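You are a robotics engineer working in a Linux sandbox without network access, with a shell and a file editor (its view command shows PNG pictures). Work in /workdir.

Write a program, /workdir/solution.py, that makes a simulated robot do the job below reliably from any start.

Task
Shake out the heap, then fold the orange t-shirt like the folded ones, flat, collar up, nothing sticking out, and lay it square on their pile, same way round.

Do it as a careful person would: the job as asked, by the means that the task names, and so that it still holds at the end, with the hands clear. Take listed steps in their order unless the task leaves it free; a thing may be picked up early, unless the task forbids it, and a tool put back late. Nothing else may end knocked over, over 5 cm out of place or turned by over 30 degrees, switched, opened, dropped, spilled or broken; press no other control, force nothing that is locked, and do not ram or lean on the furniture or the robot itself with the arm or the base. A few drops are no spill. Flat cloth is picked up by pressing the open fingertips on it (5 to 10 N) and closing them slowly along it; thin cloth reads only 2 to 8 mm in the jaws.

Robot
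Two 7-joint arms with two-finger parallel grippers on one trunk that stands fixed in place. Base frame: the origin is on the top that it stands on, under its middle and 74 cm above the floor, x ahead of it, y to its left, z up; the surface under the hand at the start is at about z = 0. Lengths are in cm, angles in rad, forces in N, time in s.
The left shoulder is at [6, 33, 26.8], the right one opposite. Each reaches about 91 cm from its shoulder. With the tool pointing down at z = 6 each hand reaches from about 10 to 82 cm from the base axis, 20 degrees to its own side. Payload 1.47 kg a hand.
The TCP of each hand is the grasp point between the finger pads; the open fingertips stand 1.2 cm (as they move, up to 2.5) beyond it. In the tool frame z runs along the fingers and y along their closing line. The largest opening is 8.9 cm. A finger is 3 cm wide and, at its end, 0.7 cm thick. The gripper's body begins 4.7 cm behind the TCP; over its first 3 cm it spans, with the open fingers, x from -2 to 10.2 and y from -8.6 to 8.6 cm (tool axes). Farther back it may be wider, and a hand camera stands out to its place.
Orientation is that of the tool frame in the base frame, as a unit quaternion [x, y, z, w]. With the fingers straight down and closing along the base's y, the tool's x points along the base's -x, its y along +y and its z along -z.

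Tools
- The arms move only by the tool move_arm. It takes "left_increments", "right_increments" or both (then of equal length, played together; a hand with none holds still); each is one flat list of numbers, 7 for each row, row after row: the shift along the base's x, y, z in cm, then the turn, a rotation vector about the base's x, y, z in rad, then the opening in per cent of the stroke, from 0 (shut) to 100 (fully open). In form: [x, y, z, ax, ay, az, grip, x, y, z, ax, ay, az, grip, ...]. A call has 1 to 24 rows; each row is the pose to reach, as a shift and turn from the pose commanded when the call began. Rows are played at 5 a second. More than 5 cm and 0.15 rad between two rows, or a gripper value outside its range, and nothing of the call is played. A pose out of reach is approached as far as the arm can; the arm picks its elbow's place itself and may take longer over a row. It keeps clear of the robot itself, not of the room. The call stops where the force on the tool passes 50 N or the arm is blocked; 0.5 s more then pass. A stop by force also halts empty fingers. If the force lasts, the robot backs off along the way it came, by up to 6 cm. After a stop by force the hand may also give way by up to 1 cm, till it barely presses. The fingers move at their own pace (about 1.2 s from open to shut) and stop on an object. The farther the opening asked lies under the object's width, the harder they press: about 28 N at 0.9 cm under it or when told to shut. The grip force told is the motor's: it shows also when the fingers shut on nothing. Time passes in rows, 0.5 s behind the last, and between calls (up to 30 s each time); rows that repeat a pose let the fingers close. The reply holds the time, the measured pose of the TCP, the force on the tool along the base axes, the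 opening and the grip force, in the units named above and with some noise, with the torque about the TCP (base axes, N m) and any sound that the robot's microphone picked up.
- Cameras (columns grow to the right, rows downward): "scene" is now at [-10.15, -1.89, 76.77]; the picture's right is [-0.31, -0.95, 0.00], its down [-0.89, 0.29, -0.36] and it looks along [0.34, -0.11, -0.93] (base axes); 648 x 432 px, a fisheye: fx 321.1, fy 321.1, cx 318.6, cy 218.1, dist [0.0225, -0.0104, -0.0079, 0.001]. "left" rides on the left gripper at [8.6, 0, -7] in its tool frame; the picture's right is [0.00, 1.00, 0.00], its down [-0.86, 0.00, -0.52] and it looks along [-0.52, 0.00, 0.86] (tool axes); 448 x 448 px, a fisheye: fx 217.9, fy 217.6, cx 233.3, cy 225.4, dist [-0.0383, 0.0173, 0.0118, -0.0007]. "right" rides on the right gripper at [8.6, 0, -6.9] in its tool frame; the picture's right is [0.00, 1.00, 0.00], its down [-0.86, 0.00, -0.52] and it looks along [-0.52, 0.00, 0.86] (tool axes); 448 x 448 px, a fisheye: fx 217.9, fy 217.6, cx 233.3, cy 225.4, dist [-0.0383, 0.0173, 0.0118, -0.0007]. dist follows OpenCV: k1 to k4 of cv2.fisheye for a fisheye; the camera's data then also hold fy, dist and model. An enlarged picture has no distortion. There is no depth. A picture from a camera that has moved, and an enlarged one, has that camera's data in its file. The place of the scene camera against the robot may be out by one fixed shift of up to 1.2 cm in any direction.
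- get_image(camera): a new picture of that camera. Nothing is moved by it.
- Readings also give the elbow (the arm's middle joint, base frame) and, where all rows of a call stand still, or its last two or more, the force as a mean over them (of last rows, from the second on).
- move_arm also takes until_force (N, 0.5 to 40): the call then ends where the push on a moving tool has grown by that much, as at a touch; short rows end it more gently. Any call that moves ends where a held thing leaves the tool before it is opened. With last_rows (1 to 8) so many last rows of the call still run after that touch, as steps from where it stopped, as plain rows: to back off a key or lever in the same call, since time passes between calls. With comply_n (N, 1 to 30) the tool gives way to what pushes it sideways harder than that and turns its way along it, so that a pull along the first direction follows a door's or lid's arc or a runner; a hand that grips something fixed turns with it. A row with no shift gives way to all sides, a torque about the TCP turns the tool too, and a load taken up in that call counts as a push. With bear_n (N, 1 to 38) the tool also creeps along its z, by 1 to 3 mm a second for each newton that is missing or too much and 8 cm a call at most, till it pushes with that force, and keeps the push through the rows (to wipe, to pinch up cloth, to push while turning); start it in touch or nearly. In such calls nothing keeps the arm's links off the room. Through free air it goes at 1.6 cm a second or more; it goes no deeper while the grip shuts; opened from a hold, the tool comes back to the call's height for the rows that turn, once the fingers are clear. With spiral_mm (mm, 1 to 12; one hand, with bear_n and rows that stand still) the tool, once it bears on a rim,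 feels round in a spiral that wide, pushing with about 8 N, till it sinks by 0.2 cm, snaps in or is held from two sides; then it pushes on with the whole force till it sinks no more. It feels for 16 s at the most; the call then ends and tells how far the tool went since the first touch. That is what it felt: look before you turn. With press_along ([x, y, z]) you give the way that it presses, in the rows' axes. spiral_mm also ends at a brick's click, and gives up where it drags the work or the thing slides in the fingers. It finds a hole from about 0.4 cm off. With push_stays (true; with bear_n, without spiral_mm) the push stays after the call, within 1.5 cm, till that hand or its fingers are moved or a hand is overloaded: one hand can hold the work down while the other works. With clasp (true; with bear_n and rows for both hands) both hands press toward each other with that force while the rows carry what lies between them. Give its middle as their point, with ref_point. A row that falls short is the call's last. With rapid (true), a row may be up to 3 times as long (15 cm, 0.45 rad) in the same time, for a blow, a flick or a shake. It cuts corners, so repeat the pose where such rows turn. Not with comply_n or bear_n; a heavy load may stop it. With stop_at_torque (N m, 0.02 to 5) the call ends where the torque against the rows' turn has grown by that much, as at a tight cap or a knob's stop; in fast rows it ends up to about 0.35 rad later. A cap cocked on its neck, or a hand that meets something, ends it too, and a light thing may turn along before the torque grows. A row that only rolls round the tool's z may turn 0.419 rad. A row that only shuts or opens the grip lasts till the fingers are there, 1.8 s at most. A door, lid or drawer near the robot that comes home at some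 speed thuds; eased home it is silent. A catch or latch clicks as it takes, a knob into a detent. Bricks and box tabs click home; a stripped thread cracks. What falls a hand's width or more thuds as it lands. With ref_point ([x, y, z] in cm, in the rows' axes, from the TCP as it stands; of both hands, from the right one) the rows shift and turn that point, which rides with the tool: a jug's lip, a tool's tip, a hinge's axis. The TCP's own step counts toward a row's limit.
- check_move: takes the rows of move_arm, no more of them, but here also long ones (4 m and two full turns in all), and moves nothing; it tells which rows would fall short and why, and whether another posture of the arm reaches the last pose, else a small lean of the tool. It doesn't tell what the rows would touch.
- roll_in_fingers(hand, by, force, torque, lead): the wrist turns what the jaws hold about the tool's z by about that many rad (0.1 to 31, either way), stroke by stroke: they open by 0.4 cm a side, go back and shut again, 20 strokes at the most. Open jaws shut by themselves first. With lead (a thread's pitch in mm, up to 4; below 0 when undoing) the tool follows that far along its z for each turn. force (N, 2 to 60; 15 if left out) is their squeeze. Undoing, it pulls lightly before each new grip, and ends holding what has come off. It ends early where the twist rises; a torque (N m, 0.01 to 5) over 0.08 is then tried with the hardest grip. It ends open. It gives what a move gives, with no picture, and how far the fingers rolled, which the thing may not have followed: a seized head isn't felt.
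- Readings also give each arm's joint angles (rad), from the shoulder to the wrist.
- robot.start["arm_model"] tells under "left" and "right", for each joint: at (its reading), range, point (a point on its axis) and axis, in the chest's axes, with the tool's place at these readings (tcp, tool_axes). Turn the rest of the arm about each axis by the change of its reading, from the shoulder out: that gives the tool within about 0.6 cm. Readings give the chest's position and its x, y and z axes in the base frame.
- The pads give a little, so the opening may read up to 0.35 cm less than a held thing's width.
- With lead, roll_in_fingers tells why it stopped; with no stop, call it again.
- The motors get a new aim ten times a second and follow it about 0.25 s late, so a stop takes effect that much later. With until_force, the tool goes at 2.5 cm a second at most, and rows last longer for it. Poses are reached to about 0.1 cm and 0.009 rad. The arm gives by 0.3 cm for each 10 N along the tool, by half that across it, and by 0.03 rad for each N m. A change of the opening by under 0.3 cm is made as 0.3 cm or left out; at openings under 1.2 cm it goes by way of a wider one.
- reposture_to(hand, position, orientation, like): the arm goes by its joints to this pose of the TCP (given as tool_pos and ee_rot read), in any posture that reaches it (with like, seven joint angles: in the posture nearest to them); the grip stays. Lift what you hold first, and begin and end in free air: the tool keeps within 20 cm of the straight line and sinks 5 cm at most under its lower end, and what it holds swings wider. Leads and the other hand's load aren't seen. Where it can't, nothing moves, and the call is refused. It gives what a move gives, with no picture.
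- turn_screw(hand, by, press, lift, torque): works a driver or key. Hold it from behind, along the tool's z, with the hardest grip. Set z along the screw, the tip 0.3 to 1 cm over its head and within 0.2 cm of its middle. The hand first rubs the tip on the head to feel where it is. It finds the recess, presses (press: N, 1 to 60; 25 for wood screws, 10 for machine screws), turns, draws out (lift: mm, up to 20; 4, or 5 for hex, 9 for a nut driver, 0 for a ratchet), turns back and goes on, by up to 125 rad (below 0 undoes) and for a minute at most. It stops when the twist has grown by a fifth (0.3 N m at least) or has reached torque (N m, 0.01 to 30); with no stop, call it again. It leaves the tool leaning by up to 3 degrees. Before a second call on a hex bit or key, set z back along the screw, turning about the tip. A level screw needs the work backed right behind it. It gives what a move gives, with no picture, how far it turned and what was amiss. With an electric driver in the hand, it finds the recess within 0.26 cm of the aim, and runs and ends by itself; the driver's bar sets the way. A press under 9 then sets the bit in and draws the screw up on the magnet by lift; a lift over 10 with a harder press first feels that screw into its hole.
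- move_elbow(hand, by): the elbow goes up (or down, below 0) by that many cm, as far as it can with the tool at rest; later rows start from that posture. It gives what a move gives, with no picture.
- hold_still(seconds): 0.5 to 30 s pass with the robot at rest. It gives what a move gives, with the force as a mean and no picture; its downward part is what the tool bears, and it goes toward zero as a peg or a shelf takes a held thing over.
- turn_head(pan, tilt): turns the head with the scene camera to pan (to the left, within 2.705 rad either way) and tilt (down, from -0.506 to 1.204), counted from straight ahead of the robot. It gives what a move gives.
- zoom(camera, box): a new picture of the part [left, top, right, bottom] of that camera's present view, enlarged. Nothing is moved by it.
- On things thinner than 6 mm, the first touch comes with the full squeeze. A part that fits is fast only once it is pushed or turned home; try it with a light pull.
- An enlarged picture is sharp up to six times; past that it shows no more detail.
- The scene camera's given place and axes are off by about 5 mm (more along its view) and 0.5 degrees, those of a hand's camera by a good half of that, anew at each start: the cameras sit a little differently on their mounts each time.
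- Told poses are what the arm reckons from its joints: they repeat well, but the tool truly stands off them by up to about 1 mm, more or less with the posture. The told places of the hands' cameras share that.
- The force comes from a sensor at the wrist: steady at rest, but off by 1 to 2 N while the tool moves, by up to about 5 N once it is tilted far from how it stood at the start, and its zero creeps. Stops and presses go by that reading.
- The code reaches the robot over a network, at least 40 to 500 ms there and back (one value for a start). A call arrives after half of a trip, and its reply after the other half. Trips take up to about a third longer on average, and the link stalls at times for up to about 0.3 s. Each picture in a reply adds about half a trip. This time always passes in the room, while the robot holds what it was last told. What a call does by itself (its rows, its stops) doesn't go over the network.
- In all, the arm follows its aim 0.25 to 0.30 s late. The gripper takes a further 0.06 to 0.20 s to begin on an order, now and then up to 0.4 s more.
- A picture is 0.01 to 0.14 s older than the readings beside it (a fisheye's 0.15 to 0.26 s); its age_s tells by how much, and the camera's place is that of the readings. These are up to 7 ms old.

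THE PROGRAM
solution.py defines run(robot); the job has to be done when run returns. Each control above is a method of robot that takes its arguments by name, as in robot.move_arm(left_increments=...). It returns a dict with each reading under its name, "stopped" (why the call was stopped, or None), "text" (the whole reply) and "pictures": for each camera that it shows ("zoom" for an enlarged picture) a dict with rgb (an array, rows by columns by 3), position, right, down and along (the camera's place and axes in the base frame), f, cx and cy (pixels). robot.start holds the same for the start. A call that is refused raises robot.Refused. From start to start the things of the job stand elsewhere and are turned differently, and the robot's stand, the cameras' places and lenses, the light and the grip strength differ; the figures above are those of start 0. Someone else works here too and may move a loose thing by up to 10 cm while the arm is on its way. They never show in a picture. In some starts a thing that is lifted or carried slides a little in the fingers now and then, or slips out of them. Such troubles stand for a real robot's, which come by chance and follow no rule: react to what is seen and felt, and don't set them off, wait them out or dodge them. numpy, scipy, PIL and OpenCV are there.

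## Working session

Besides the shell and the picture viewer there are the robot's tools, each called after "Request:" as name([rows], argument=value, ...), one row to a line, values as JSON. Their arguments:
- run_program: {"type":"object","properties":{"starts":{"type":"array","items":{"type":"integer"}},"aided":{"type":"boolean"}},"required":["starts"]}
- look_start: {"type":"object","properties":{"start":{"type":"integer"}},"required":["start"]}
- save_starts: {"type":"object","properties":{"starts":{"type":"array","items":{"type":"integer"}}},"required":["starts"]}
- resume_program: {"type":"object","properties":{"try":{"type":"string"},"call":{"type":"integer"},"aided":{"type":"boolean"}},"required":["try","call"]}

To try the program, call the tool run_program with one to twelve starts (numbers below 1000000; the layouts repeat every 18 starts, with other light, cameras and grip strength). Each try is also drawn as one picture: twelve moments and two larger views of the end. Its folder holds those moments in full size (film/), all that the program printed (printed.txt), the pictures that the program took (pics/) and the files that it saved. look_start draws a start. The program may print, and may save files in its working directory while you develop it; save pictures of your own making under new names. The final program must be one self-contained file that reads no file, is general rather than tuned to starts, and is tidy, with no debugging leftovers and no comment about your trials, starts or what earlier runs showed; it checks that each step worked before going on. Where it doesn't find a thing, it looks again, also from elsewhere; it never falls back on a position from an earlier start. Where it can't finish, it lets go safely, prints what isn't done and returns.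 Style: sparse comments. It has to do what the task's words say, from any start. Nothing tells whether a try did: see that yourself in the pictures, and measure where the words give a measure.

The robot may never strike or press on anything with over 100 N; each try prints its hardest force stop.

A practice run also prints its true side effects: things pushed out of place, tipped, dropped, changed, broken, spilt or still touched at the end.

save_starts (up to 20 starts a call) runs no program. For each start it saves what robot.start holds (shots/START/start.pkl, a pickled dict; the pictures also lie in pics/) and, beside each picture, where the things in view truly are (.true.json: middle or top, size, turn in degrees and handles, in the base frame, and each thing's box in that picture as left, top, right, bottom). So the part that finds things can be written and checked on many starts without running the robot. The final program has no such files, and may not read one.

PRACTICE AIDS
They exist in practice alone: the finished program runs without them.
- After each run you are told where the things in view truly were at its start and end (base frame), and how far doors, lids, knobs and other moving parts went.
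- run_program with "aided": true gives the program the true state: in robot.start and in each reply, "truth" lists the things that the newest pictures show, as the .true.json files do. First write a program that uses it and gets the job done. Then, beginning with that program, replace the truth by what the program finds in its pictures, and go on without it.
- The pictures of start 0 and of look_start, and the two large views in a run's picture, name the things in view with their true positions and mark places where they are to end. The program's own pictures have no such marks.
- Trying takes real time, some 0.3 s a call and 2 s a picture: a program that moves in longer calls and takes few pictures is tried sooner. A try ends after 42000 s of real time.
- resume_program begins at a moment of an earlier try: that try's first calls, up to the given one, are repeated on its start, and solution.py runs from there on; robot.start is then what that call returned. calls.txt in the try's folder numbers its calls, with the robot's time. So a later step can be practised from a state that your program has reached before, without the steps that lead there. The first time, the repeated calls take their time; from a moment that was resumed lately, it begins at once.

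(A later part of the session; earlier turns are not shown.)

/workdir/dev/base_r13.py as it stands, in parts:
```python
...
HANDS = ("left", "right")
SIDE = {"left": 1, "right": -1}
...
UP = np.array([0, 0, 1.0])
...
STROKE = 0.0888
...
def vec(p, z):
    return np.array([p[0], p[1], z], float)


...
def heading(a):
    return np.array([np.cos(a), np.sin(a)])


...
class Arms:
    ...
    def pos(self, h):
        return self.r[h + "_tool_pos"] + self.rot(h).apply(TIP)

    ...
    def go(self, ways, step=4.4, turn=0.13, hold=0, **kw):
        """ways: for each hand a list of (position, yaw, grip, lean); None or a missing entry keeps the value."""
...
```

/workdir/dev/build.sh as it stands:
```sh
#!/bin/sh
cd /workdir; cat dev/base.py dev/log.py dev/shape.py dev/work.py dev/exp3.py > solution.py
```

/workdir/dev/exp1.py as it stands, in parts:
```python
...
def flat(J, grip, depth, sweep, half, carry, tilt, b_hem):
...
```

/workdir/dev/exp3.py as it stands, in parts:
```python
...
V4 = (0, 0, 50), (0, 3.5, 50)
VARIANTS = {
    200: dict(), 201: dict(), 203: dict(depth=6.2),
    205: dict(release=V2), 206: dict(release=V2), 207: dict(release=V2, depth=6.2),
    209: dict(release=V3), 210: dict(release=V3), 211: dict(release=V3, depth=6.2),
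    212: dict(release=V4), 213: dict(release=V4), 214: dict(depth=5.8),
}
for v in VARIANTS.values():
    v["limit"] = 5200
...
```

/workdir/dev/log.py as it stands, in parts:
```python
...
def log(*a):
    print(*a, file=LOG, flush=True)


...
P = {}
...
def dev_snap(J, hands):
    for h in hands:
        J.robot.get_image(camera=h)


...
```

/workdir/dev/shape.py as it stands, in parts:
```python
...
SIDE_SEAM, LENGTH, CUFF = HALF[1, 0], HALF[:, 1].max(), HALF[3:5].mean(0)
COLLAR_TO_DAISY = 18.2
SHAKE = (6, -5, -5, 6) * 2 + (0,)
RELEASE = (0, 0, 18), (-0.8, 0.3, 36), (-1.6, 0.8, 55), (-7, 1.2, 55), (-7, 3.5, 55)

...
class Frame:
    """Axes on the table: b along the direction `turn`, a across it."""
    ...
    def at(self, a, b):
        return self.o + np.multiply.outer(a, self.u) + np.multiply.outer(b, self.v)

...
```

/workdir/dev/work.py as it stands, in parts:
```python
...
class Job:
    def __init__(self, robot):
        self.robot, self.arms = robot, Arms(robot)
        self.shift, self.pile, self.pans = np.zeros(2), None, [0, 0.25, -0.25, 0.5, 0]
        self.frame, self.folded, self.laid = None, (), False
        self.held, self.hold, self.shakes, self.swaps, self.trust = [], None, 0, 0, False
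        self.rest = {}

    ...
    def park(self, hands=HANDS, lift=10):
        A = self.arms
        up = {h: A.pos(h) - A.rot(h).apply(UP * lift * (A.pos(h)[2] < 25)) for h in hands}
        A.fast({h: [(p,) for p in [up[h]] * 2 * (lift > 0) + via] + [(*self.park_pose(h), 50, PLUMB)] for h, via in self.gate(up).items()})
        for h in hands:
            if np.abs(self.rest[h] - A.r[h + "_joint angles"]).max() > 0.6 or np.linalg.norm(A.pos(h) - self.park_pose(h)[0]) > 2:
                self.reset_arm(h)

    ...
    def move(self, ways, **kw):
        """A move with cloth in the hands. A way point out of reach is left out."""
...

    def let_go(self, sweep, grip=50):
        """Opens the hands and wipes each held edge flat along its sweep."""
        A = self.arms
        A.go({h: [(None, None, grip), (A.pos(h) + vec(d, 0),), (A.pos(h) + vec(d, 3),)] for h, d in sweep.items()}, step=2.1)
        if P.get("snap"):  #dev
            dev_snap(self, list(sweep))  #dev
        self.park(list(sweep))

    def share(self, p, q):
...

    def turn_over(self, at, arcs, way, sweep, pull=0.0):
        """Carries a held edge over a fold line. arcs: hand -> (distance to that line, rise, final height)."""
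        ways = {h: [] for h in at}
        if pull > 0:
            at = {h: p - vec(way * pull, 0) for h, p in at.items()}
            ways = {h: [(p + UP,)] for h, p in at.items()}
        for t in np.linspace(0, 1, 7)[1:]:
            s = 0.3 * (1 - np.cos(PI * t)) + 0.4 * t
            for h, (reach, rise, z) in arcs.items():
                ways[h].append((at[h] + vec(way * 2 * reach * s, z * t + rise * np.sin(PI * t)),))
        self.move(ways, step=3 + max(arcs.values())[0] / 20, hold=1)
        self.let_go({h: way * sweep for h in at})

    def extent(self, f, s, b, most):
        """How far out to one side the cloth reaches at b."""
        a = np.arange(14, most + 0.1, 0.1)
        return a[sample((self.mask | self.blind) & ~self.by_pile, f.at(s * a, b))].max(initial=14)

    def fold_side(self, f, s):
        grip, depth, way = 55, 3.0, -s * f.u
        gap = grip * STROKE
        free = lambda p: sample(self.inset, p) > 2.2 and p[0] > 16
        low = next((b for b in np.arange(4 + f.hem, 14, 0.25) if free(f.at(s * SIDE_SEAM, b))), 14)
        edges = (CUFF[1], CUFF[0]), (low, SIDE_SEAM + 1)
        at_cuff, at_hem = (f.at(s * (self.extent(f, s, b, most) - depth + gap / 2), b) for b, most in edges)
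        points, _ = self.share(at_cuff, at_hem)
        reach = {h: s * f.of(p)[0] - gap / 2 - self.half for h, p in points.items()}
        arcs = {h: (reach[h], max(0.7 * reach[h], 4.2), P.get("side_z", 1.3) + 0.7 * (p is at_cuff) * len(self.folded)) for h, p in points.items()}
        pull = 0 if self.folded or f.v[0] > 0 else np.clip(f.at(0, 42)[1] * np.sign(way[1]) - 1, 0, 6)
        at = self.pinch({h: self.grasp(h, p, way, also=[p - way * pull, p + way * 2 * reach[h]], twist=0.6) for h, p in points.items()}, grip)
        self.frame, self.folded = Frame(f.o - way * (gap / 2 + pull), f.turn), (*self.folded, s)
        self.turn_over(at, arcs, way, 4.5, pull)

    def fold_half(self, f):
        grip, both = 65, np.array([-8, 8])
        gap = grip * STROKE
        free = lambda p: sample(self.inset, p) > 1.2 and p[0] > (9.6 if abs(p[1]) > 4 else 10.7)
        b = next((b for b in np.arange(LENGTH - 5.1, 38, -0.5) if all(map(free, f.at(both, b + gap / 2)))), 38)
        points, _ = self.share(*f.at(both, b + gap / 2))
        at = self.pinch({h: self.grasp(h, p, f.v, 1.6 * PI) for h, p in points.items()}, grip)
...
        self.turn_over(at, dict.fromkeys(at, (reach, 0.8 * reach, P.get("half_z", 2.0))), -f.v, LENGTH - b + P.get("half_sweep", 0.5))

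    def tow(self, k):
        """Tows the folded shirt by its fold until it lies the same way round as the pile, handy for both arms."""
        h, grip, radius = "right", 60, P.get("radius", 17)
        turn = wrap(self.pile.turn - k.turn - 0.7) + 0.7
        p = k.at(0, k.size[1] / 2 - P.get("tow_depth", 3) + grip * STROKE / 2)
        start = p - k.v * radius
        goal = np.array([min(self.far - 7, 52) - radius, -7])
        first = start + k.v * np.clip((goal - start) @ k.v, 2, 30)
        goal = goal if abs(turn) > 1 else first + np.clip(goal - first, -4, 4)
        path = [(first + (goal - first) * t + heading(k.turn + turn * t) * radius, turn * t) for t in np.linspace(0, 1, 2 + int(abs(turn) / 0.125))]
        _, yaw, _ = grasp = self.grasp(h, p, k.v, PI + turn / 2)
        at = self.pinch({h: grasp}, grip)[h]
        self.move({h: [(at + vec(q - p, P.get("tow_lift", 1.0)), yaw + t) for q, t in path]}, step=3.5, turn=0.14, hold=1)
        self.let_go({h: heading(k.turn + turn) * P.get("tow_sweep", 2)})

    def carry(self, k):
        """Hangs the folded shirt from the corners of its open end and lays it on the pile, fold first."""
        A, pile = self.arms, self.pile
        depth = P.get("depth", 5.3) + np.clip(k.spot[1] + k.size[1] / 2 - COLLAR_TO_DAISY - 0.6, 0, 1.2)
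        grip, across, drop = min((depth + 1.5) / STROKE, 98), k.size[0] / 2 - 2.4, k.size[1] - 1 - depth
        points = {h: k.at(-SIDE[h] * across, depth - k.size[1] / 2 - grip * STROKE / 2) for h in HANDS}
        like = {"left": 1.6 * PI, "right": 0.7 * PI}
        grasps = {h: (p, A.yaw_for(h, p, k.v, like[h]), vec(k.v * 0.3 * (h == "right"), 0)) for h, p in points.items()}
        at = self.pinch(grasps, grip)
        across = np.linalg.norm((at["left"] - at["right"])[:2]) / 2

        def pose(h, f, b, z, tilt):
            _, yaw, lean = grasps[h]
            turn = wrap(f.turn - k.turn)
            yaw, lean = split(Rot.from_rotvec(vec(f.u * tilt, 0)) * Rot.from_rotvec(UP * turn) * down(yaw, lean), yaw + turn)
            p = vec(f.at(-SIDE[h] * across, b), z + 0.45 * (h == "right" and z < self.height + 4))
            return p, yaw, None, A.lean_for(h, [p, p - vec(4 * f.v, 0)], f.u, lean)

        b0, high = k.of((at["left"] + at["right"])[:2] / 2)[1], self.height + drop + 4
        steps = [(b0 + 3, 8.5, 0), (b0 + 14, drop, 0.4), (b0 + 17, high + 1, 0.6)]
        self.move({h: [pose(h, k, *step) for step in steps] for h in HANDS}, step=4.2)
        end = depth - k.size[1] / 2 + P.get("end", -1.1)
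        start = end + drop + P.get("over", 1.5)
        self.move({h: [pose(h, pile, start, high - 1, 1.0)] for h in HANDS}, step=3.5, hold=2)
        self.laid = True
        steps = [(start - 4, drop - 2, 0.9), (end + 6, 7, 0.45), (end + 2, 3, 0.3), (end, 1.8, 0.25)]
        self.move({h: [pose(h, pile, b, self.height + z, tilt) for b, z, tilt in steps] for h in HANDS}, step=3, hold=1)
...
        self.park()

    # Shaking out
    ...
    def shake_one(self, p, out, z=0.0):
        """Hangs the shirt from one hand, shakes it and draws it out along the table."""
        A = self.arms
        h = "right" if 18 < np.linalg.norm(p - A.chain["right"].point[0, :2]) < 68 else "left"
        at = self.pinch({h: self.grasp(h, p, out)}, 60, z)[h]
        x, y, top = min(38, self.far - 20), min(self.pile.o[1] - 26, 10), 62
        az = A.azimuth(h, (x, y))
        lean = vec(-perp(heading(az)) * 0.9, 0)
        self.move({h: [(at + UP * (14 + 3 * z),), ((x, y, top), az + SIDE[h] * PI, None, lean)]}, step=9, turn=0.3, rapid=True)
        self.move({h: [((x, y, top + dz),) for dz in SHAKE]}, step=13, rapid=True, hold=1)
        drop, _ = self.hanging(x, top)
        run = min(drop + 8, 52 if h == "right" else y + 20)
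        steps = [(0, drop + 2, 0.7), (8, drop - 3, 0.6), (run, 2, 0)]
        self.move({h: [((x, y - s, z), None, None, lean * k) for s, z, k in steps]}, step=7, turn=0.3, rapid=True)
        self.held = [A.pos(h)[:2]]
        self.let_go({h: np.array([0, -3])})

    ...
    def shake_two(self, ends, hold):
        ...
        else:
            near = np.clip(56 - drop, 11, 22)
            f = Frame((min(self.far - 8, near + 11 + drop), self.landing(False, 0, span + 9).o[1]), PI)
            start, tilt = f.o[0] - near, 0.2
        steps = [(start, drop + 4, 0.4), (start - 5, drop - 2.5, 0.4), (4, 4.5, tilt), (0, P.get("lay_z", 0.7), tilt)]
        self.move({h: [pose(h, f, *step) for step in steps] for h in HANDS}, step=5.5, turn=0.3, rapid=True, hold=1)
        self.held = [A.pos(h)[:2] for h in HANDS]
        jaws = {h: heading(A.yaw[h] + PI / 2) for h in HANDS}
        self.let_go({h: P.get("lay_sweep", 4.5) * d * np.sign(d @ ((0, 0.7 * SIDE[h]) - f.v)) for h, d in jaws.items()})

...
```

View /workdir/pics/m.png

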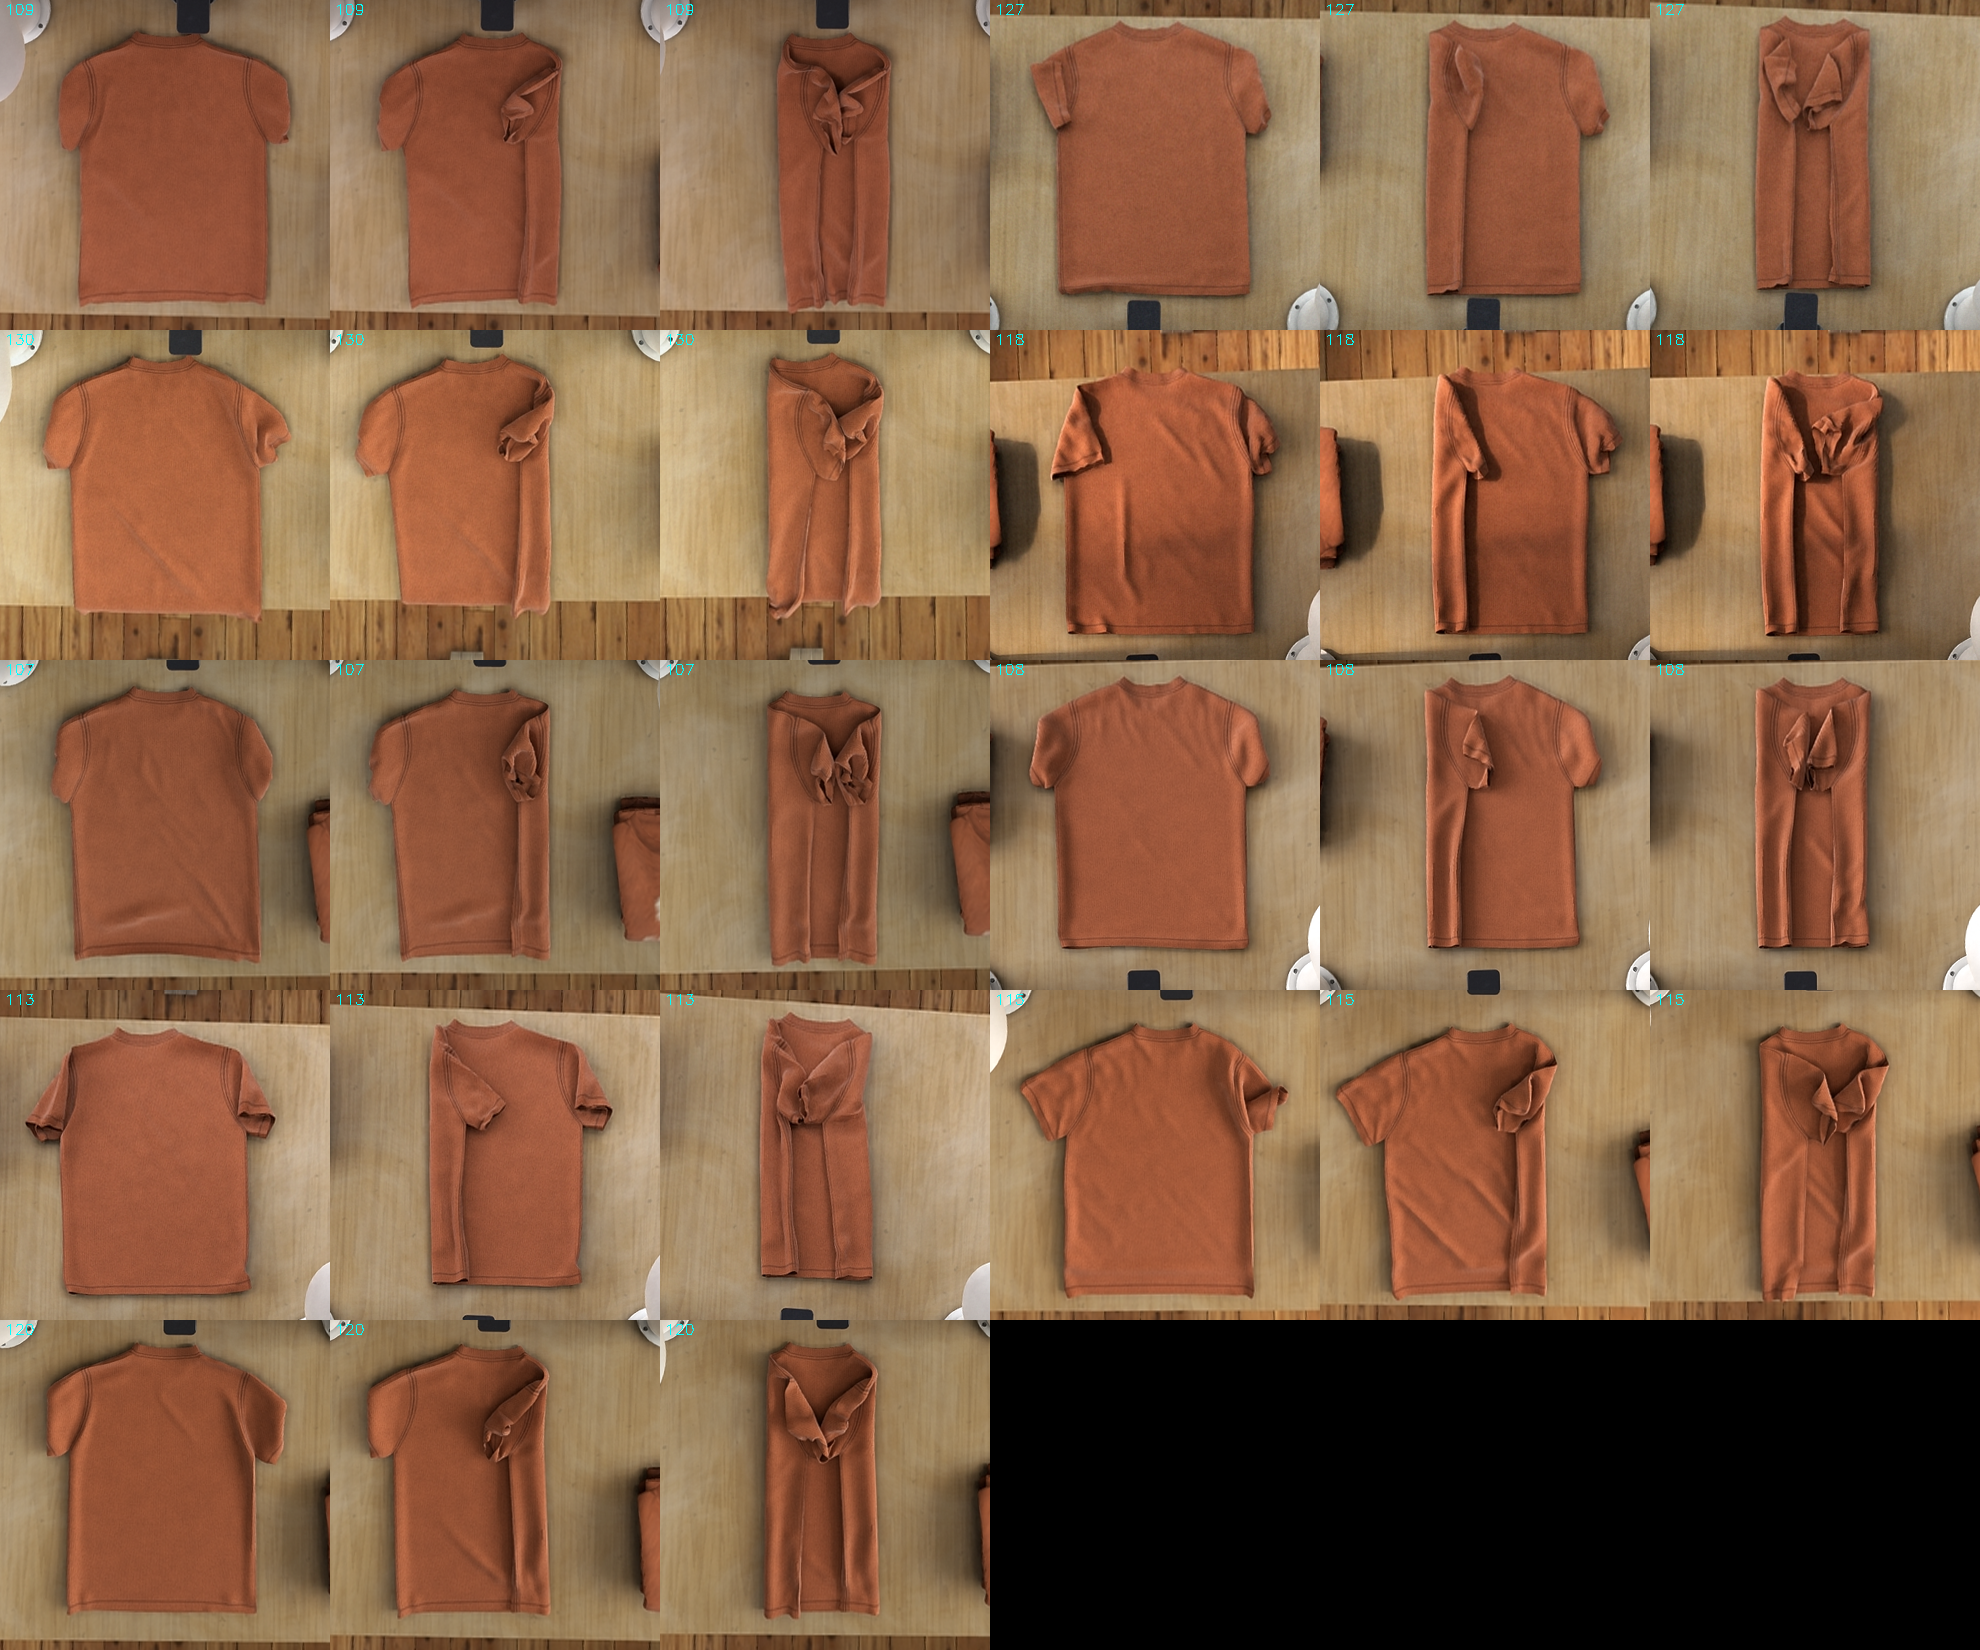

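```bash
cd /workdir && cp dev/work.py dev/work_r14.py && python - <<'EOF'
p='dev/work.py'; s=open(p).read()
def rep(a,b,n=1):
    global s
    assert s.count(a)==n,(a,s.count(a))
    s=s.replace(a,b)
rep('''        self.frame, self.folded, self.laid = None, (), False
''','''        self.frame, self.folded, self.hem, self.laid = None, (), 0, False
''')
rep('''    def let_go(self, sweep, grip=50):
        """Opens the hands and wipes each held edge flat along its sweep."""
        A = self.arms
        A.go({h: [(None, None, grip), (A.pos(h) + vec(d, 0),), (A.pos(h) + vec(d, 3),)] for h, d in sweep.items()}, step=2.1)
        if P.get("snap"):  #dev
            dev_snap(self, list(sweep))  #dev
        self.park(list(sweep))
''','''    def let_go(self, ways, steps):
        """Opens the hands along their ways, so that each held edge falls flat. steps: (along, up, grip)."""
        A = self.arms
        A.go({h: [(A.pos(h) + vec(way * d, z), None, grip) for d, z, grip in steps] for h, way in ways.items()}, step=2.1)
        self.park(list(ways))
''')
rep('''    def turn_over(self, at, arcs, way, sweep, pull=0.0):
        """Carries a held edge over a fold line. arcs: hand -> (distance to that line, rise, final height)."""
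        ways = {h: [] for h in at}
''','''    def turn_over(self, at, arcs, way, release, pull=0.0):
        """Carries a held edge over a fold line. arcs: hand -> (distance to that line, rise, final height)."""
        A, ways = self.arms, {h: [] for h in at}
''')
rep('''        self.move(ways, step=3 + max(arcs.values())[0] / 20, hold=1)
        self.let_go({h: way * sweep for h in at})
''','''        try:
            self.move(ways, step=3 + max(arcs.values())[0] / 20, hold=1)
        except Retry:
            over = all((A.pos(h) - at[h])[:2] @ way > arcs[h][0] for h in at)
            A.go({h: [ways[h][-1] if over else (at[h] + UP,)] for h in at})
            self.let_go(dict.fromkeys(at, way if over else -way), release)
            raise
        self.let_go(dict.fromkeys(at, way), release)
''')
rep('''self.turn_over(at, arcs, way, 4.5, pull)''','''self.turn_over(at, arcs, way, wipe(4.5), pull)''')
rep('''        grip, both = 65, np.array([-8, 8])
        gap = grip * STROKE
''','''        depth, both = P.get("half_depth", 6.1), np.array([-8, 8])
        gap = depth + 0.7
''')
rep('''np.arange(LENGTH - 5.1, 38, -0.5)''','''np.arange(LENGTH - depth, 38, -0.5)''')
rep('''for h, p in points.items()}, grip)
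        self.frame, reach = Frame(f.at(0, gap / 2), f.turn), b - P.get("crease", 24.1) - f.hem / 2
        self.turn_over(at, dict.fromkeys(at, (reach, 0.8 * reach, P.get("half_z", 2.0))), -f.v, LENGTH - b + P.get("half_sweep", 0.5))
''','''for h, p in points.items()}, gap / STROKE)
        self.frame, self.hem, reach = Frame(f.at(0, gap / 2), f.turn), f.hem, b - P.get("crease", 24.1) - f.hem / 2
        release = {0: wipe(LENGTH - b + 0.5), 1: SPREAD, 2: SPREAD[:-1] + ((3.8, 2.2, 98), (LENGTH - b + 1.5, 2.6, 98))}[P.get("half", 1)]
        self.turn_over(at, dict.fromkeys(at, (reach, 0.8 * reach, P.get("half_z", 2.0))), -f.v, release)
''')
rep('''self.let_go({h: heading(k.turn + turn) * P.get("tow_sweep", 2)})''','''self.let_go({h: heading(k.turn + turn)}, wipe(2))''')
rep('''        depth = P.get("depth", 5.3) + np.clip(k.spot[1] + k.size[1] / 2 - COLLAR_TO_DAISY - 0.6, 0, 1.2)
''','''        under = LENGTH - self.hem - 1.3 - COLLAR_TO_DAISY - (k.size[1] / 2 - k.spot[1])
        depth = np.clip(k.size[1] - under + 4.2, 5.2, 7.3)  # deep enough to catch the hem underneath
        log("depth", round(depth, 1))  #dev
''')
rep('''        A.go({h: [(A.pos(h) + vec(pile.v * b, z), None, g) for b, z, g in P.get("release", RELEASE)] for h in HANDS}, step=P.get("release_step", 1.6))
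        self.park()
''','''        self.let_go(dict.fromkeys(HANDS, -pile.v), SPREAD)
''')
rep('''self.let_go({h: np.array([0, -3])})''','''self.let_go({h: np.array([0, -1])}, wipe(3))''')
rep('''self.let_go({h: P.get("lay_sweep", 4.5) * d * np.sign(d @ ((0, 0.7 * SIDE[h]) - f.v)) for h, d in jaws.items()})''',
'''self.let_go({h: d * np.sign(d @ ((0, 0.7 * SIDE[h]) - f.v)) for h, d in jaws.items()}, wipe(4.5))''')
open(p,'w').write(s)

p='dev/shape.py'; s=open(p).read()
a=s.index('RELEASE ='); b=s.index('\n',a)
s=s[:a]+'''SPREAD = (0, 0, 18), (0.8, 0.2, 36), (1.6, 0.4, 55), (2.6, 0.6, 75), (3.8, 0.8, 98), (3.8, 3.5, 98)


def wipe(length):
    return (0, 0, 50), (length, 0, 50), (length, 3, 50)'''+s[b:]
open(p,'w').write(s)

p='dev/exp3.py'; s=open(p).read()
a=s.index('V2 = '); b=s.index('for v in VARIANTS')
s=s[:a]+'''VARIANTS = {
    217: dict(half=1), 220: dict(half=1), 222: dict(half=1), 226: dict(half=1), 235: dict(half=2), 238: dict(half=2), 240: dict(half=2), 244: dict(half=2),
    198: dict(half=1, again=1), 215: dict(half=1, again=1), 218: dict(half=2, again=1), 219: dict(half=2, again=1),
}
'''+s[b:].replace('5200','10000')
open(p,'w').write(s)
EOF
sh dev/build.sh; cd dev; python fake2.py 1 61.7; grep -A6 -E '== (half|carry)' /tmp/dry_start1/log.txt | cut -c1-170 | head -44; python fake.py 200 && tail -2 /tmp/dry_start200/log.txt | cut -c1-100; grep -c Trace /tmp/dry_start200/log.txt
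```

```text
== half
#151 pinch:move_arm t=298.4 (+1.8, real 0/8) | l [59.0, 6.0, 14.5] F[0, 0, 0] o6.8 g0 j3=0.0 | r [59.0, -10.0, 14.5] F[0, 0, 0] o6.8 g0 j3=0.0  
#152 pinch:move_arm t=300.0 (+1.6, real 0/8) | l [59.0, 6.0, 2.3] F[0, 0, 0] o6.8 g0 j3=0.0 | r [59.0, -10.0, 2.3] F[0, 0, 0] o6.8 g0 j3=0.0  
#153 pinch:move_arm t=301.4 (+1.4, real 0/8) | l [59.0, 6.0, 2.3] F[0, 0, 0] o0.3 g0 j3=0.0 | r [59.0, -10.0, 2.3] F[0, 0, 0] o0.3 g0 j3=0.0  
#154 move:move_arm t=305.8 (+4.4, real 0/8) | l [18.8, 6.0, 4.3] F[0, 0, 0] o0.3 g0 j3=0.0 | r [18.8, -10.0, 4.3] F[0, 0, 0] o0.3 g0 j3=0.0  
#155 let_go:move_arm t=307.8 (+2.0, real 0/8) | l [15.0, 6.0, 7.8] F[0, 0, 0] o8.7 g0 j3=0.0 | r [15.0, -10.0, 7.8] F[0, 0, 0] o8.7 g0 j3=0.0  
#156 park:move_arm t=309.8 (+2.0, real 0/8) | l [29.0, 46.0, 30.5] F[0, 0, 0] o4.44 g0 j3=0.0 | r [29.0, -46.0, 30.5] F[0, 0, 0] o4.44 g0 j3=0.0  
--
== half
#187 pinch:move_arm t=366.6 (+1.8, real 0/9) | l [13.1, 5.0, 14.5] F[0, 0, 0] o6.8 g0 j3=0.0 | r [13.1, -11.0, 14.5] F[0, 0, 0] o6.8 g0 j3=0.0  
#188 pinch:move_arm t=368.2 (+1.6, real 0/9) | l [13.1, 5.0, 2.3] F[0, 0, 0] o6.8 g0 j3=0.0 | r [13.1, -11.0, 2.3] F[0, 0, 0] o6.8 g0 j3=0.0  
#189 pinch:move_arm t=369.6 (+1.4, real 0/9) | l [13.1, 5.0, 2.3] F[0, 0, 0] o0.3 g0 j3=0.0 | r [13.1, -11.0, 2.3] F[0, 0, 0] o0.3 g0 j3=0.0  
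#190 move:move_arm t=374.0 (+4.4, real 0/9) | l [53.3, 5.0, 4.3] F[0, 0, 0] o0.3 g0 j3=0.0 | r [53.3, -11.0, 4.3] F[0, 0, 0] o0.3 g0 j3=0.0  
#191 let_go:move_arm t=376.0 (+2.0, real 0/9) | l [57.1, 5.0, 7.8] F[0, 0, 0] o8.7 g0 j3=0.0 | r [57.1, -11.0, 7.8] F[0, 0, 0] o8.7 g0 j3=0.0  
#192 park:move_arm t=377.8 (+1.8, real 0/9) | l [29.0, 46.0, 30.5] F[0, 0, 0] o4.44 g0 j3=0.0 | r [29.0, -46.0, 30.5] F[0, 0, 0] o4.44 g0 j3=0.0  
--
== half
#224 pinch:move_arm t=440.0 (+1.8, real 0/9) | l [13.1, 5.0, 14.5] F[0, 0, 0] o6.8 g0 j3=0.0 | r [13.1, -11.0, 14.5] F[0, 0, 0] o6.8 g0 j3=0.0  
#225 pinch:move_arm t=441.6 (+1.6, real 0/10) | l [13.1, 5.0, 2.3] F[0, 0, 0] o6.8 g0 j3=0.0 | r [13.1, -11.0, 2.3] F[0, 0, 0] o6.8 g0 j3=0.0  
#226 pinch:move_arm t=443.0 (+1.4, real 0/10) | l [13.1, 5.0, 2.3] F[0, 0, 0] o0.3 g0 j3=0.0 | r [13.1, -11.0, 2.3] F[0, 0, 0] o0.3 g0 j3=0.0  
#227 move:move_arm t=447.4 (+4.4, real 0/10) | l [53.3, 5.0, 4.3] F[0, 0, 0] o0.3 g0 j3=0.0 | r [53.3, -11.0, 4.3] F[0, 0, 0] o0.3 g0 j3=0.0  
#228 let_go:move_arm t=449.4 (+2.0, real 0/10) | l [57.1, 5.0, 7.8] F[0, 0, 0] o8.7 g0 j3=0.0 | r [57.1, -11.0, 7.8] F[0, 0, 0] o8.7 g0 j3=0.0  
#229 park:move_arm t=451.2 (+1.8, real 0/10) | l [29.0, 46.0, 30.5] F[0, 0, 0] o4.44 g0 j3=0.0 | r [29.0, -46.0, 30.5] F[0, 0, 0] o4.44 g0 j3=0.0  
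--
== carry
depth 5.2
#237 pinch:move_arm t=468.0 (+1.6, real 0/10) | l [34.7, 4.8, 14.5] F[0, 0, 0] o6.7 g0 j3=0.0 | r [29.7, -11.5, 14.4] F[0, 0, 0] o6.7 g0 j3=0.0  
#238 pinch:move_arm t=469.6 (+1.6, real 0/10) | l [34.7, 4.8, 2.3] F[0, 0, 0] o6.7 g0 j3=0.0 | r [29.7, -11.5, 2.7] F[0, 0, 0] o6.7 g0 j3=0.0  
#239 pinch:move_arm t=471.0 (+1.4, real 0/10) | l [34.7, 4.8, 2.3] F[0, 0, 0] o0.3 g0 j3=0.0 | r [29.7, -11.5, 2.7] F[0, 0, 0] o0.3 g0 j3=0.0  
#240 move:move_arm t=473.6 (+2.6, real 0/10) | l [49.6, 0.2, 28.9] F[0, 0, 0] o0.3 g0 j3=0.0 | r [44.6, -16.2, 28.8] F[0, 0, 0] o0.3 g0 j3=0.0  
#241 move:move_arm t=477.4 (+3.8, real 0/10) | l [52.6, 47.2, 26.2] F[0, 0, 0] o0.3 g0 j3=0.0 | r [51.8, 30.1, 26.2] F[0, 0, 0] o0.3 g0 j3=0.0  
--
== carry deep
depth 5.2
#245 pinch:move_arm t=486.2 (+1.6, real 0/10) | l [34.7, 4.8, 14.5] F[0, 0, 0] o6.7 g0 j3=0.0 | r [29.7, -11.5, 14.4] F[0, 0, 0] o6.7 g0 j3=0.0  
#246 pinch:move_arm t=487.8 (+1.6, real 0/10) | l [34.7, 4.8, 2.3] F[0, 0, 0] o6.7 g0 j3=0.0 | r [29.7, -11.5, 2.7] F[0, 0, 0] o6.7 g0 j3=0.0  
#247 pinch:move_arm t=489.2 (+1.4, real 0/10) | l [34.7, 4.8, 2.3] F[0, 0, 0] o0.3 g0 j3=0.0 | r [29.7, -11.5, 2.7] F[0, 0, 0] o0.3 g0 j3=0.0  
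#248 move:move_arm t=491.8 (+2.6, real 0/10) | l [49.6, 0.2, 28.9] F[0, 0, 0] o0.3 g0 j3=0.0 | r [44.6, -16.2, 28.8] F[0, 0, 0] o0.3 g0 j3=0.0  
#249 move:move_arm t=495.6 (+3.8, real 0/10) | l [52.6, 47.2, 26.2] F[0, 0, 0] o0.3 g0 j3=0.0 | r [51.8, 30.1, 26.2] F[0, 0, 0] o0.3 g0 j3=0.0  
#280 park:move_arm t=363.4 (+2.0, real 0/50) | l [29.0, 46.0, 30.5] F[0, 0, 0] o4.44 g0 j3=0.0 | r [
left [{'name': 'orange t-shirt', 'centre': [37.4, -2.9, 0.2], 'corners': [[62.5, -22.2, 0.2], [64.1,
0
```

Request:
run_program(starts=[217,220,222,226,235,238,240,244,198,215,218,219], aided=true)

```text
start 217: the program ran to its end; ended at 353 s after 174 calls; force stops 0; side effects: none; picture: runs/015_start217/film.png
truly, at the start (base frame, cm): orange t-shirt middle [35.2, -22.9, 3.5], its own corners (two of the hem, then the upper outer ends) [[43.3, -23.4, 0.2], [35.4, -25.4, 0.2], [33.5, -13.2, 0.1], [41.2, -30.3, 0.4]], the middle of its top edge [27.3, -17.4, 0.1], 17% lying open; folded orange t-shirt middle [42.8, 39.5, 3.1], turned 87.0 degrees; folded orange t-shirt middle [42.0, 40.6, 1.0], turned 84.0 degrees
truly, at the end (base frame, cm): orange t-shirt middle [43.5, 40.4, 5.4], its own corners (two of the hem, then the upper outer ends) [[32.4, 37.7, 5.0], [33.5, 47.6, 4.7], [43.0, 43.0, 5.6], [48.7, 28.5, 3.6]], the middle of its top edge [31.0, 43.1, 4.4], 28% lying open; folded orange t-shirt middle [42.8, 39.5, 3.1], turned 87.0 degrees; folded orange t-shirt middle [42.0, 40.6, 1.0], turned 84.0 degrees

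start 220: the program ran to its end; ended at 363 s after 183 calls; force stops 0; side effects: none; picture: runs/015_start220/film.png
truly, at the start (base frame, cm): orange t-shirt middle [30.2, -17.8, 3.5], its own corners (two of the hem, then the upper outer ends) [[38.3, -18.4, 0.2], [30.4, -20.3, 0.2], [28.5, -8.2, 0.1], [36.2, -25.3, 0.4]], the middle of its top edge [22.3, -12.4, 0.1], 17% lying open; folded orange t-shirt middle [37.2, 43.6, 3.1], turned 89.0 degrees; folded orange t-shirt middle [36.2, 44.5, 1.0], turned 86.0 degrees
truly, at the end (base frame, cm): orange t-shirt middle [37.2, 43.7, 5.4], its own corners (two of the hem, then the upper outer ends) [[25.9, 38.9, 5.6], [26.2, 48.0, 5.3], [36.2, 48.1, 5.0], [35.5, 38.5, 5.3]], the middle of its top edge [25.9, 45.4, 4.3], 27% lying open; folded orange t-shirt middle [37.2, 43.6, 3.1], turned 89.0 degrees; folded orange t-shirt middle [36.2, 44.5, 1.0], turned 86.0 degrees

start 222: the program ran to its end; ended at 405 s after 200 calls; force stops 0; side effects: none; picture: runs/015_start222/film.png
truly, at the start (base frame, cm): orange t-shirt middle [40.2, -32.8, 3.5], its own corners (two of the hem, then the upper outer ends) [[48.3, -33.4, 0.2], [40.4, -35.3, 0.2], [38.5, -23.2, 0.1], [46.2, -40.3, 0.4]], the middle of its top edge [32.3, -27.4, 0.1], 17% lying open; folded orange t-shirt middle [46.7, 29.1, 3.1], turned 93.0 degrees; folded orange t-shirt middle [45.6, 29.7, 1.0], turned 90.0 degrees
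truly, at the end (base frame, cm): orange t-shirt middle [35.8, -3.7, 0.6], its own corners (two of the hem, then the upper outer ends) [[8.7, -11.2, 0.9], [13.5, 12.6, 0.9], [49.3, 5.7, 0.1], [42.9, -22.9, 0.7]], the middle of its top edge [58.1, -7.8, 0.2], 85% lying open; folded orange t-shirt middle [46.7, 29.1, 3.1], turned 93.0 degrees; folded orange t-shirt middle [45.6, 29.7, 1.0], turned 90.0 degrees

start 226: the program ran to its end; ended at 394 s after 189 calls; force stops 0; side effects: none; picture: runs/015_start226/film.png
truly, at the start (base frame, cm): orange t-shirt middle [36.8, -26.2, 3.5], its own corners (two of the hem, then the upper outer ends) [[28.7, -25.6, 0.2], [36.6, -23.7, 0.2], [38.4, -35.8, 0.1], [30.8, -18.8, 0.4]], the middle of its top edge [44.7, -31.6, 0.1], 16% lying open; folded orange t-shirt middle [39.2, 34.9, 3.1], turned 87.0 degrees; folded orange t-shirt middle [38.3, 36.0, 1.0], turned 85.0 degrees
truly, at the end (base frame, cm): orange t-shirt middle [47.2, -6.9, 0.7], its own corners (two of the hem, then the upper outer ends) [[54.6, -36.8, 0.2], [36.8, -17.3, 1.1], [56.9, 16.5, 0.8], [27.2, -15.8, 0.2]], the middle of its top edge [40.6, 9.7, 0.2], 57% lying open; folded orange t-shirt middle [39.2, 34.9, 3.1], turned 87.0 degrees; folded orange t-shirt middle [38.3, 36.0, 1.0], turned 85.0 degrees

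start 235: the program ran to its end; ended at 391 s after 173 calls; force stops 0; side effects: none; picture: runs/015_start235/film.png
truly, at the start (base frame, cm): orange t-shirt middle [35.2, -22.9, 3.5], its own corners (two of the hem, then the upper outer ends) [[43.3, -23.4, 0.2], [35.4, -25.4, 0.2], [33.5, -13.2, 0.1], [41.2, -30.3, 0.4]], the middle of its top edge [27.3, -17.4, 0.1], 17% lying open; folded orange t-shirt middle [42.8, 39.5, 3.1], turned 87.0 degrees; folded orange t-shirt middle [42.0, 40.6, 1.0], turned 84.0 degrees
truly, at the end (base frame, cm): orange t-shirt middle [50.8, -3.6, 1.9], its own corners (two of the hem, then the upper outer ends) [[44.1, 8.7, 2.0], [52.3, -14.3, 4.1], [54.2, -7.6, 0.9], [51.7, 16.2, 0.5]], the middle of its top edge [48.0, -11.1, 3.9], 21% lying open; folded orange t-shirt middle [42.8, 39.5, 3.1], turned 87.0 degrees; folded orange t-shirt middle [42.0, 40.6, 1.0], turned 84.0 degrees

start 238: the program ran to its end; ended at 272 s after 127 calls; force stops 0; side effects: none; picture: runs/015_start238/film.png
truly, at the start (base frame, cm): orange t-shirt middle [30.2, -17.9, 3.5], its own corners (two of the hem, then the upper outer ends) [[38.3, -18.4, 0.2], [30.4, -20.3, 0.2], [28.5, -8.2, 0.1], [36.2, -25.3, 0.4]], the middle of its top edge [22.3, -12.4, 0.1], 17% lying open; folded orange t-shirt middle [37.2, 43.6, 3.1], turned 89.0 degrees; folded orange t-shirt middle [36.3, 44.5, 1.0], turned 86.0 degrees
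truly, at the end (base frame, cm): orange t-shirt middle [48.2, 42.9, 0.4], its own corners (two of the hem, then the upper outer ends) [[27.6, 35.0, 7.0], [31.0, 53.8, 6.3], [59.5, 48.4, -4.8], [58.6, 39.5, -4.3]], the middle of its top edge [57.3, 42.2, -14.6], 38% lying open; folded orange t-shirt middle [37.2, 43.6, 3.1], turned 89.0 degrees; folded orange t-shirt middle [36.3, 44.5, 1.0], turned 86.0 degrees

start 240: the program ran to its end; ended at 324 s after 147 calls; force stops 0; side effects: none; picture: runs/015_start240/film.png
truly, at the start (base frame, cm): orange t-shirt middle [40.2, -32.9, 3.5], its own corners (two of the hem, then the upper outer ends) [[48.3, -33.4, 0.2], [40.4, -35.4, 0.2], [38.5, -23.2, 0.1], [46.2, -40.3, 0.4]], the middle of its top edge [32.3, -27.4, 0.1], 17% lying open; folded orange t-shirt middle [46.7, 29.0, 3.1], turned 93.0 degrees; folded orange t-shirt middle [45.6, 29.6, 1.0], turned 90.0 degrees
truly, at the end (base frame, cm): orange t-shirt middle [46.2, -13.5, 0.6], its own corners (two of the hem, then the upper outer ends) [[29.0, 7.8, 1.0], [58.7, 10.8, 0.1], [46.2, -19.5, 0.1], [27.6, -29.6, 0.7]], the middle of its top edge [54.6, -34.9, 0.4], 77% lying open; folded orange t-shirt middle [46.7, 29.0, 3.1], turned 93.0 degrees; folded orange t-shirt middle [45.6, 29.6, 1.0], turned 90.0 degrees

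start 244: the program ran to its end; ended at 260 s after 134 calls; force stops 0; side effects: none; picture: runs/015_start244/film.png
truly, at the start (base frame, cm): orange t-shirt middle [36.8, -26.2, 3.5], its own corners (two of the hem, then the upper outer ends) [[28.7, -25.6, 0.2], [36.6, -23.7, 0.2], [38.4, -35.8, 0.1], [30.8, -18.8, 0.4]], the middle of its top edge [44.7, -31.6, 0.1], 16% lying open; folded orange t-shirt middle [39.2, 34.9, 3.1], turned 87.0 degrees; folded orange t-shirt middle [38.3, 36.0, 1.0], turned 85.0 degrees
truly, at the end (base frame, cm): orange t-shirt middle [39.5, 35.3, 5.4], its own corners (two of the hem, then the upper outer ends) [[28.2, 32.7, 4.8], [29.1, 39.7, 5.1], [37.2, 41.2, 5.0], [37.6, 32.8, 5.6]], the middle of its top edge [28.7, 36.6, 4.4], 25% lying open; folded orange t-shirt middle [39.2, 34.9, 3.1], turned 87.0 degrees; folded orange t-shirt middle [38.3, 36.0, 1.0], turned 85.0 degrees

start 198: the program ran to its end; ended at 335 s after 157 calls; force stops 0; side effects: none; picture: runs/015_start198/film.png
truly, at the start (base frame, cm): orange t-shirt middle [31.7, -3.8, 0.2], its own corners (two of the hem, then the upper outer ends) [[57.4, 14.8, 0.2], [57.9, -21.7, 0.3], [19.4, -31.5, 0.3], [18.6, 23.4, 0.3]], the middle of its top edge [9.3, -4.2, 0.2], 100% lying open; folded orange t-shirt middle [45.2, 37.6, 3.1], turned 78.0 degrees; folded orange t-shirt middle [44.5, 39.0, 1.0], turned 75.0 degrees
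truly, at the end (base frame, cm): orange t-shirt middle [49.1, -11.0, 0.6], its own corners (two of the hem, then the upper outer ends) [[62.9, -35.0, 0.2], [38.8, -17.1, 1.6], [59.3, 16.2, 1.5], [29.3, -23.7, 0.1]], the middle of its top edge [37.7, 3.0, 0.2], 61% lying open; folded orange t-shirt middle [45.2, 37.6, 3.1], turned 78.0 degrees; folded orange t-shirt middle [44.5, 39.0, 1.0], turned 75.0 degrees

start 215: the program ran to its end; ended at 302 s after 141 calls; force stops 0; side effects: none; picture: runs/015_start215/film.png
truly, at the start (base frame, cm): orange t-shirt middle [37.8, -8.9, 0.2], its own corners (two of the hem, then the upper outer ends) [[62.6, 10.9, 0.2], [64.8, -25.5, 0.3], [26.8, -37.0, 0.3], [23.5, 17.8, 0.3]], the middle of its top edge [15.4, -10.2, 0.2], 100% lying open; folded orange t-shirt middle [45.6, 33.0, 3.1], turned 93.0 degrees; folded orange t-shirt middle [44.5, 33.5, 1.0], turned 90.0 degrees
truly, at the end (base frame, cm): orange t-shirt middle [35.9, -4.5, 0.4], its own corners (two of the hem, then the upper outer ends) [[58.7, 14.5, 0.6], [62.3, -18.5, 1.0], [31.2, -28.9, 0.9], [21.0, 19.5, 0.8]], the middle of its top edge [15.3, -8.1, 0.2], 92% lying open; folded orange t-shirt middle [45.6, 33.0, 3.1], turned 93.0 degrees; folded orange t-shirt middle [44.5, 33.5, 1.0], turned 90.0 degrees

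start 218: the program ran to its end; ended at 339 s after 170 calls; force stops 0; side effects: none; picture: runs/015_start218/film.png
truly, at the start (base frame, cm): orange t-shirt middle [37.4, -2.9, 0.2], its own corners (two of the hem, then the upper outer ends) [[64.1, 14.2, 0.2], [62.5, -22.2, 0.2], [23.5, -29.7, 0.3], [25.9, 25.1, 0.3]], the middle of its top edge [15.0, -1.9, 0.2], 100% lying open; folded orange t-shirt middle [43.9, 39.9, 3.1], turned 76.0 degrees; folded orange t-shirt middle [43.1, 41.2, 1.0], turned 74.0 degrees
truly, at the end (base frame, cm): orange t-shirt middle [28.6, -2.2, 1.2], its own corners (two of the hem, then the upper outer ends) [[17.6, -8.3, 1.4], [17.8, 1.9, 1.5], [26.8, 3.7, 0.9], [24.9, -5.8, 0.5]], the middle of its top edge [20.4, -1.7, 2.9], 28% lying open; folded orange t-shirt middle [43.9, 39.9, 3.1], turned 76.0 degrees; folded orange t-shirt middle [43.1, 41.2, 1.0], turned 74.0 degrees

start 219: the program ran to its end; ended at 322 s after 161 calls; force stops 0; side effects: none; picture: runs/015_start219/film.png
truly, at the start (base frame, cm): orange t-shirt middle [37.1, -2.2, 0.2], its own corners (two of the hem, then the upper outer ends) [[63.2, 15.8, 0.2], [62.9, -20.7, 0.3], [24.2, -29.5, 0.3], [24.7, 25.4, 0.3]], the middle of its top edge [14.7, -2.0, 0.2], 100% lying open; folded orange t-shirt middle [46.5, 38.9, 3.1], turned 80.0 degrees; folded orange t-shirt middle [45.7, 40.5, 1.0], turned 77.0 degrees
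truly, at the end (base frame, cm): orange t-shirt middle [29.5, -2.9, 1.2], its own corners (two of the hem, then the upper outer ends) [[17.8, -7.4, 1.2], [18.0, 0.6, 1.7], [26.2, 0.4, 0.9], [28.3, -8.4, 1.0]], the middle of its top edge [17.8, -2.9, 1.3], 27% lying open; folded orange t-shirt middle [46.5, 38.9, 3.1], turned 80.0 degrees; folded orange t-shirt middle [45.7, 40.5, 1.0], turned 77.0 degrees
```

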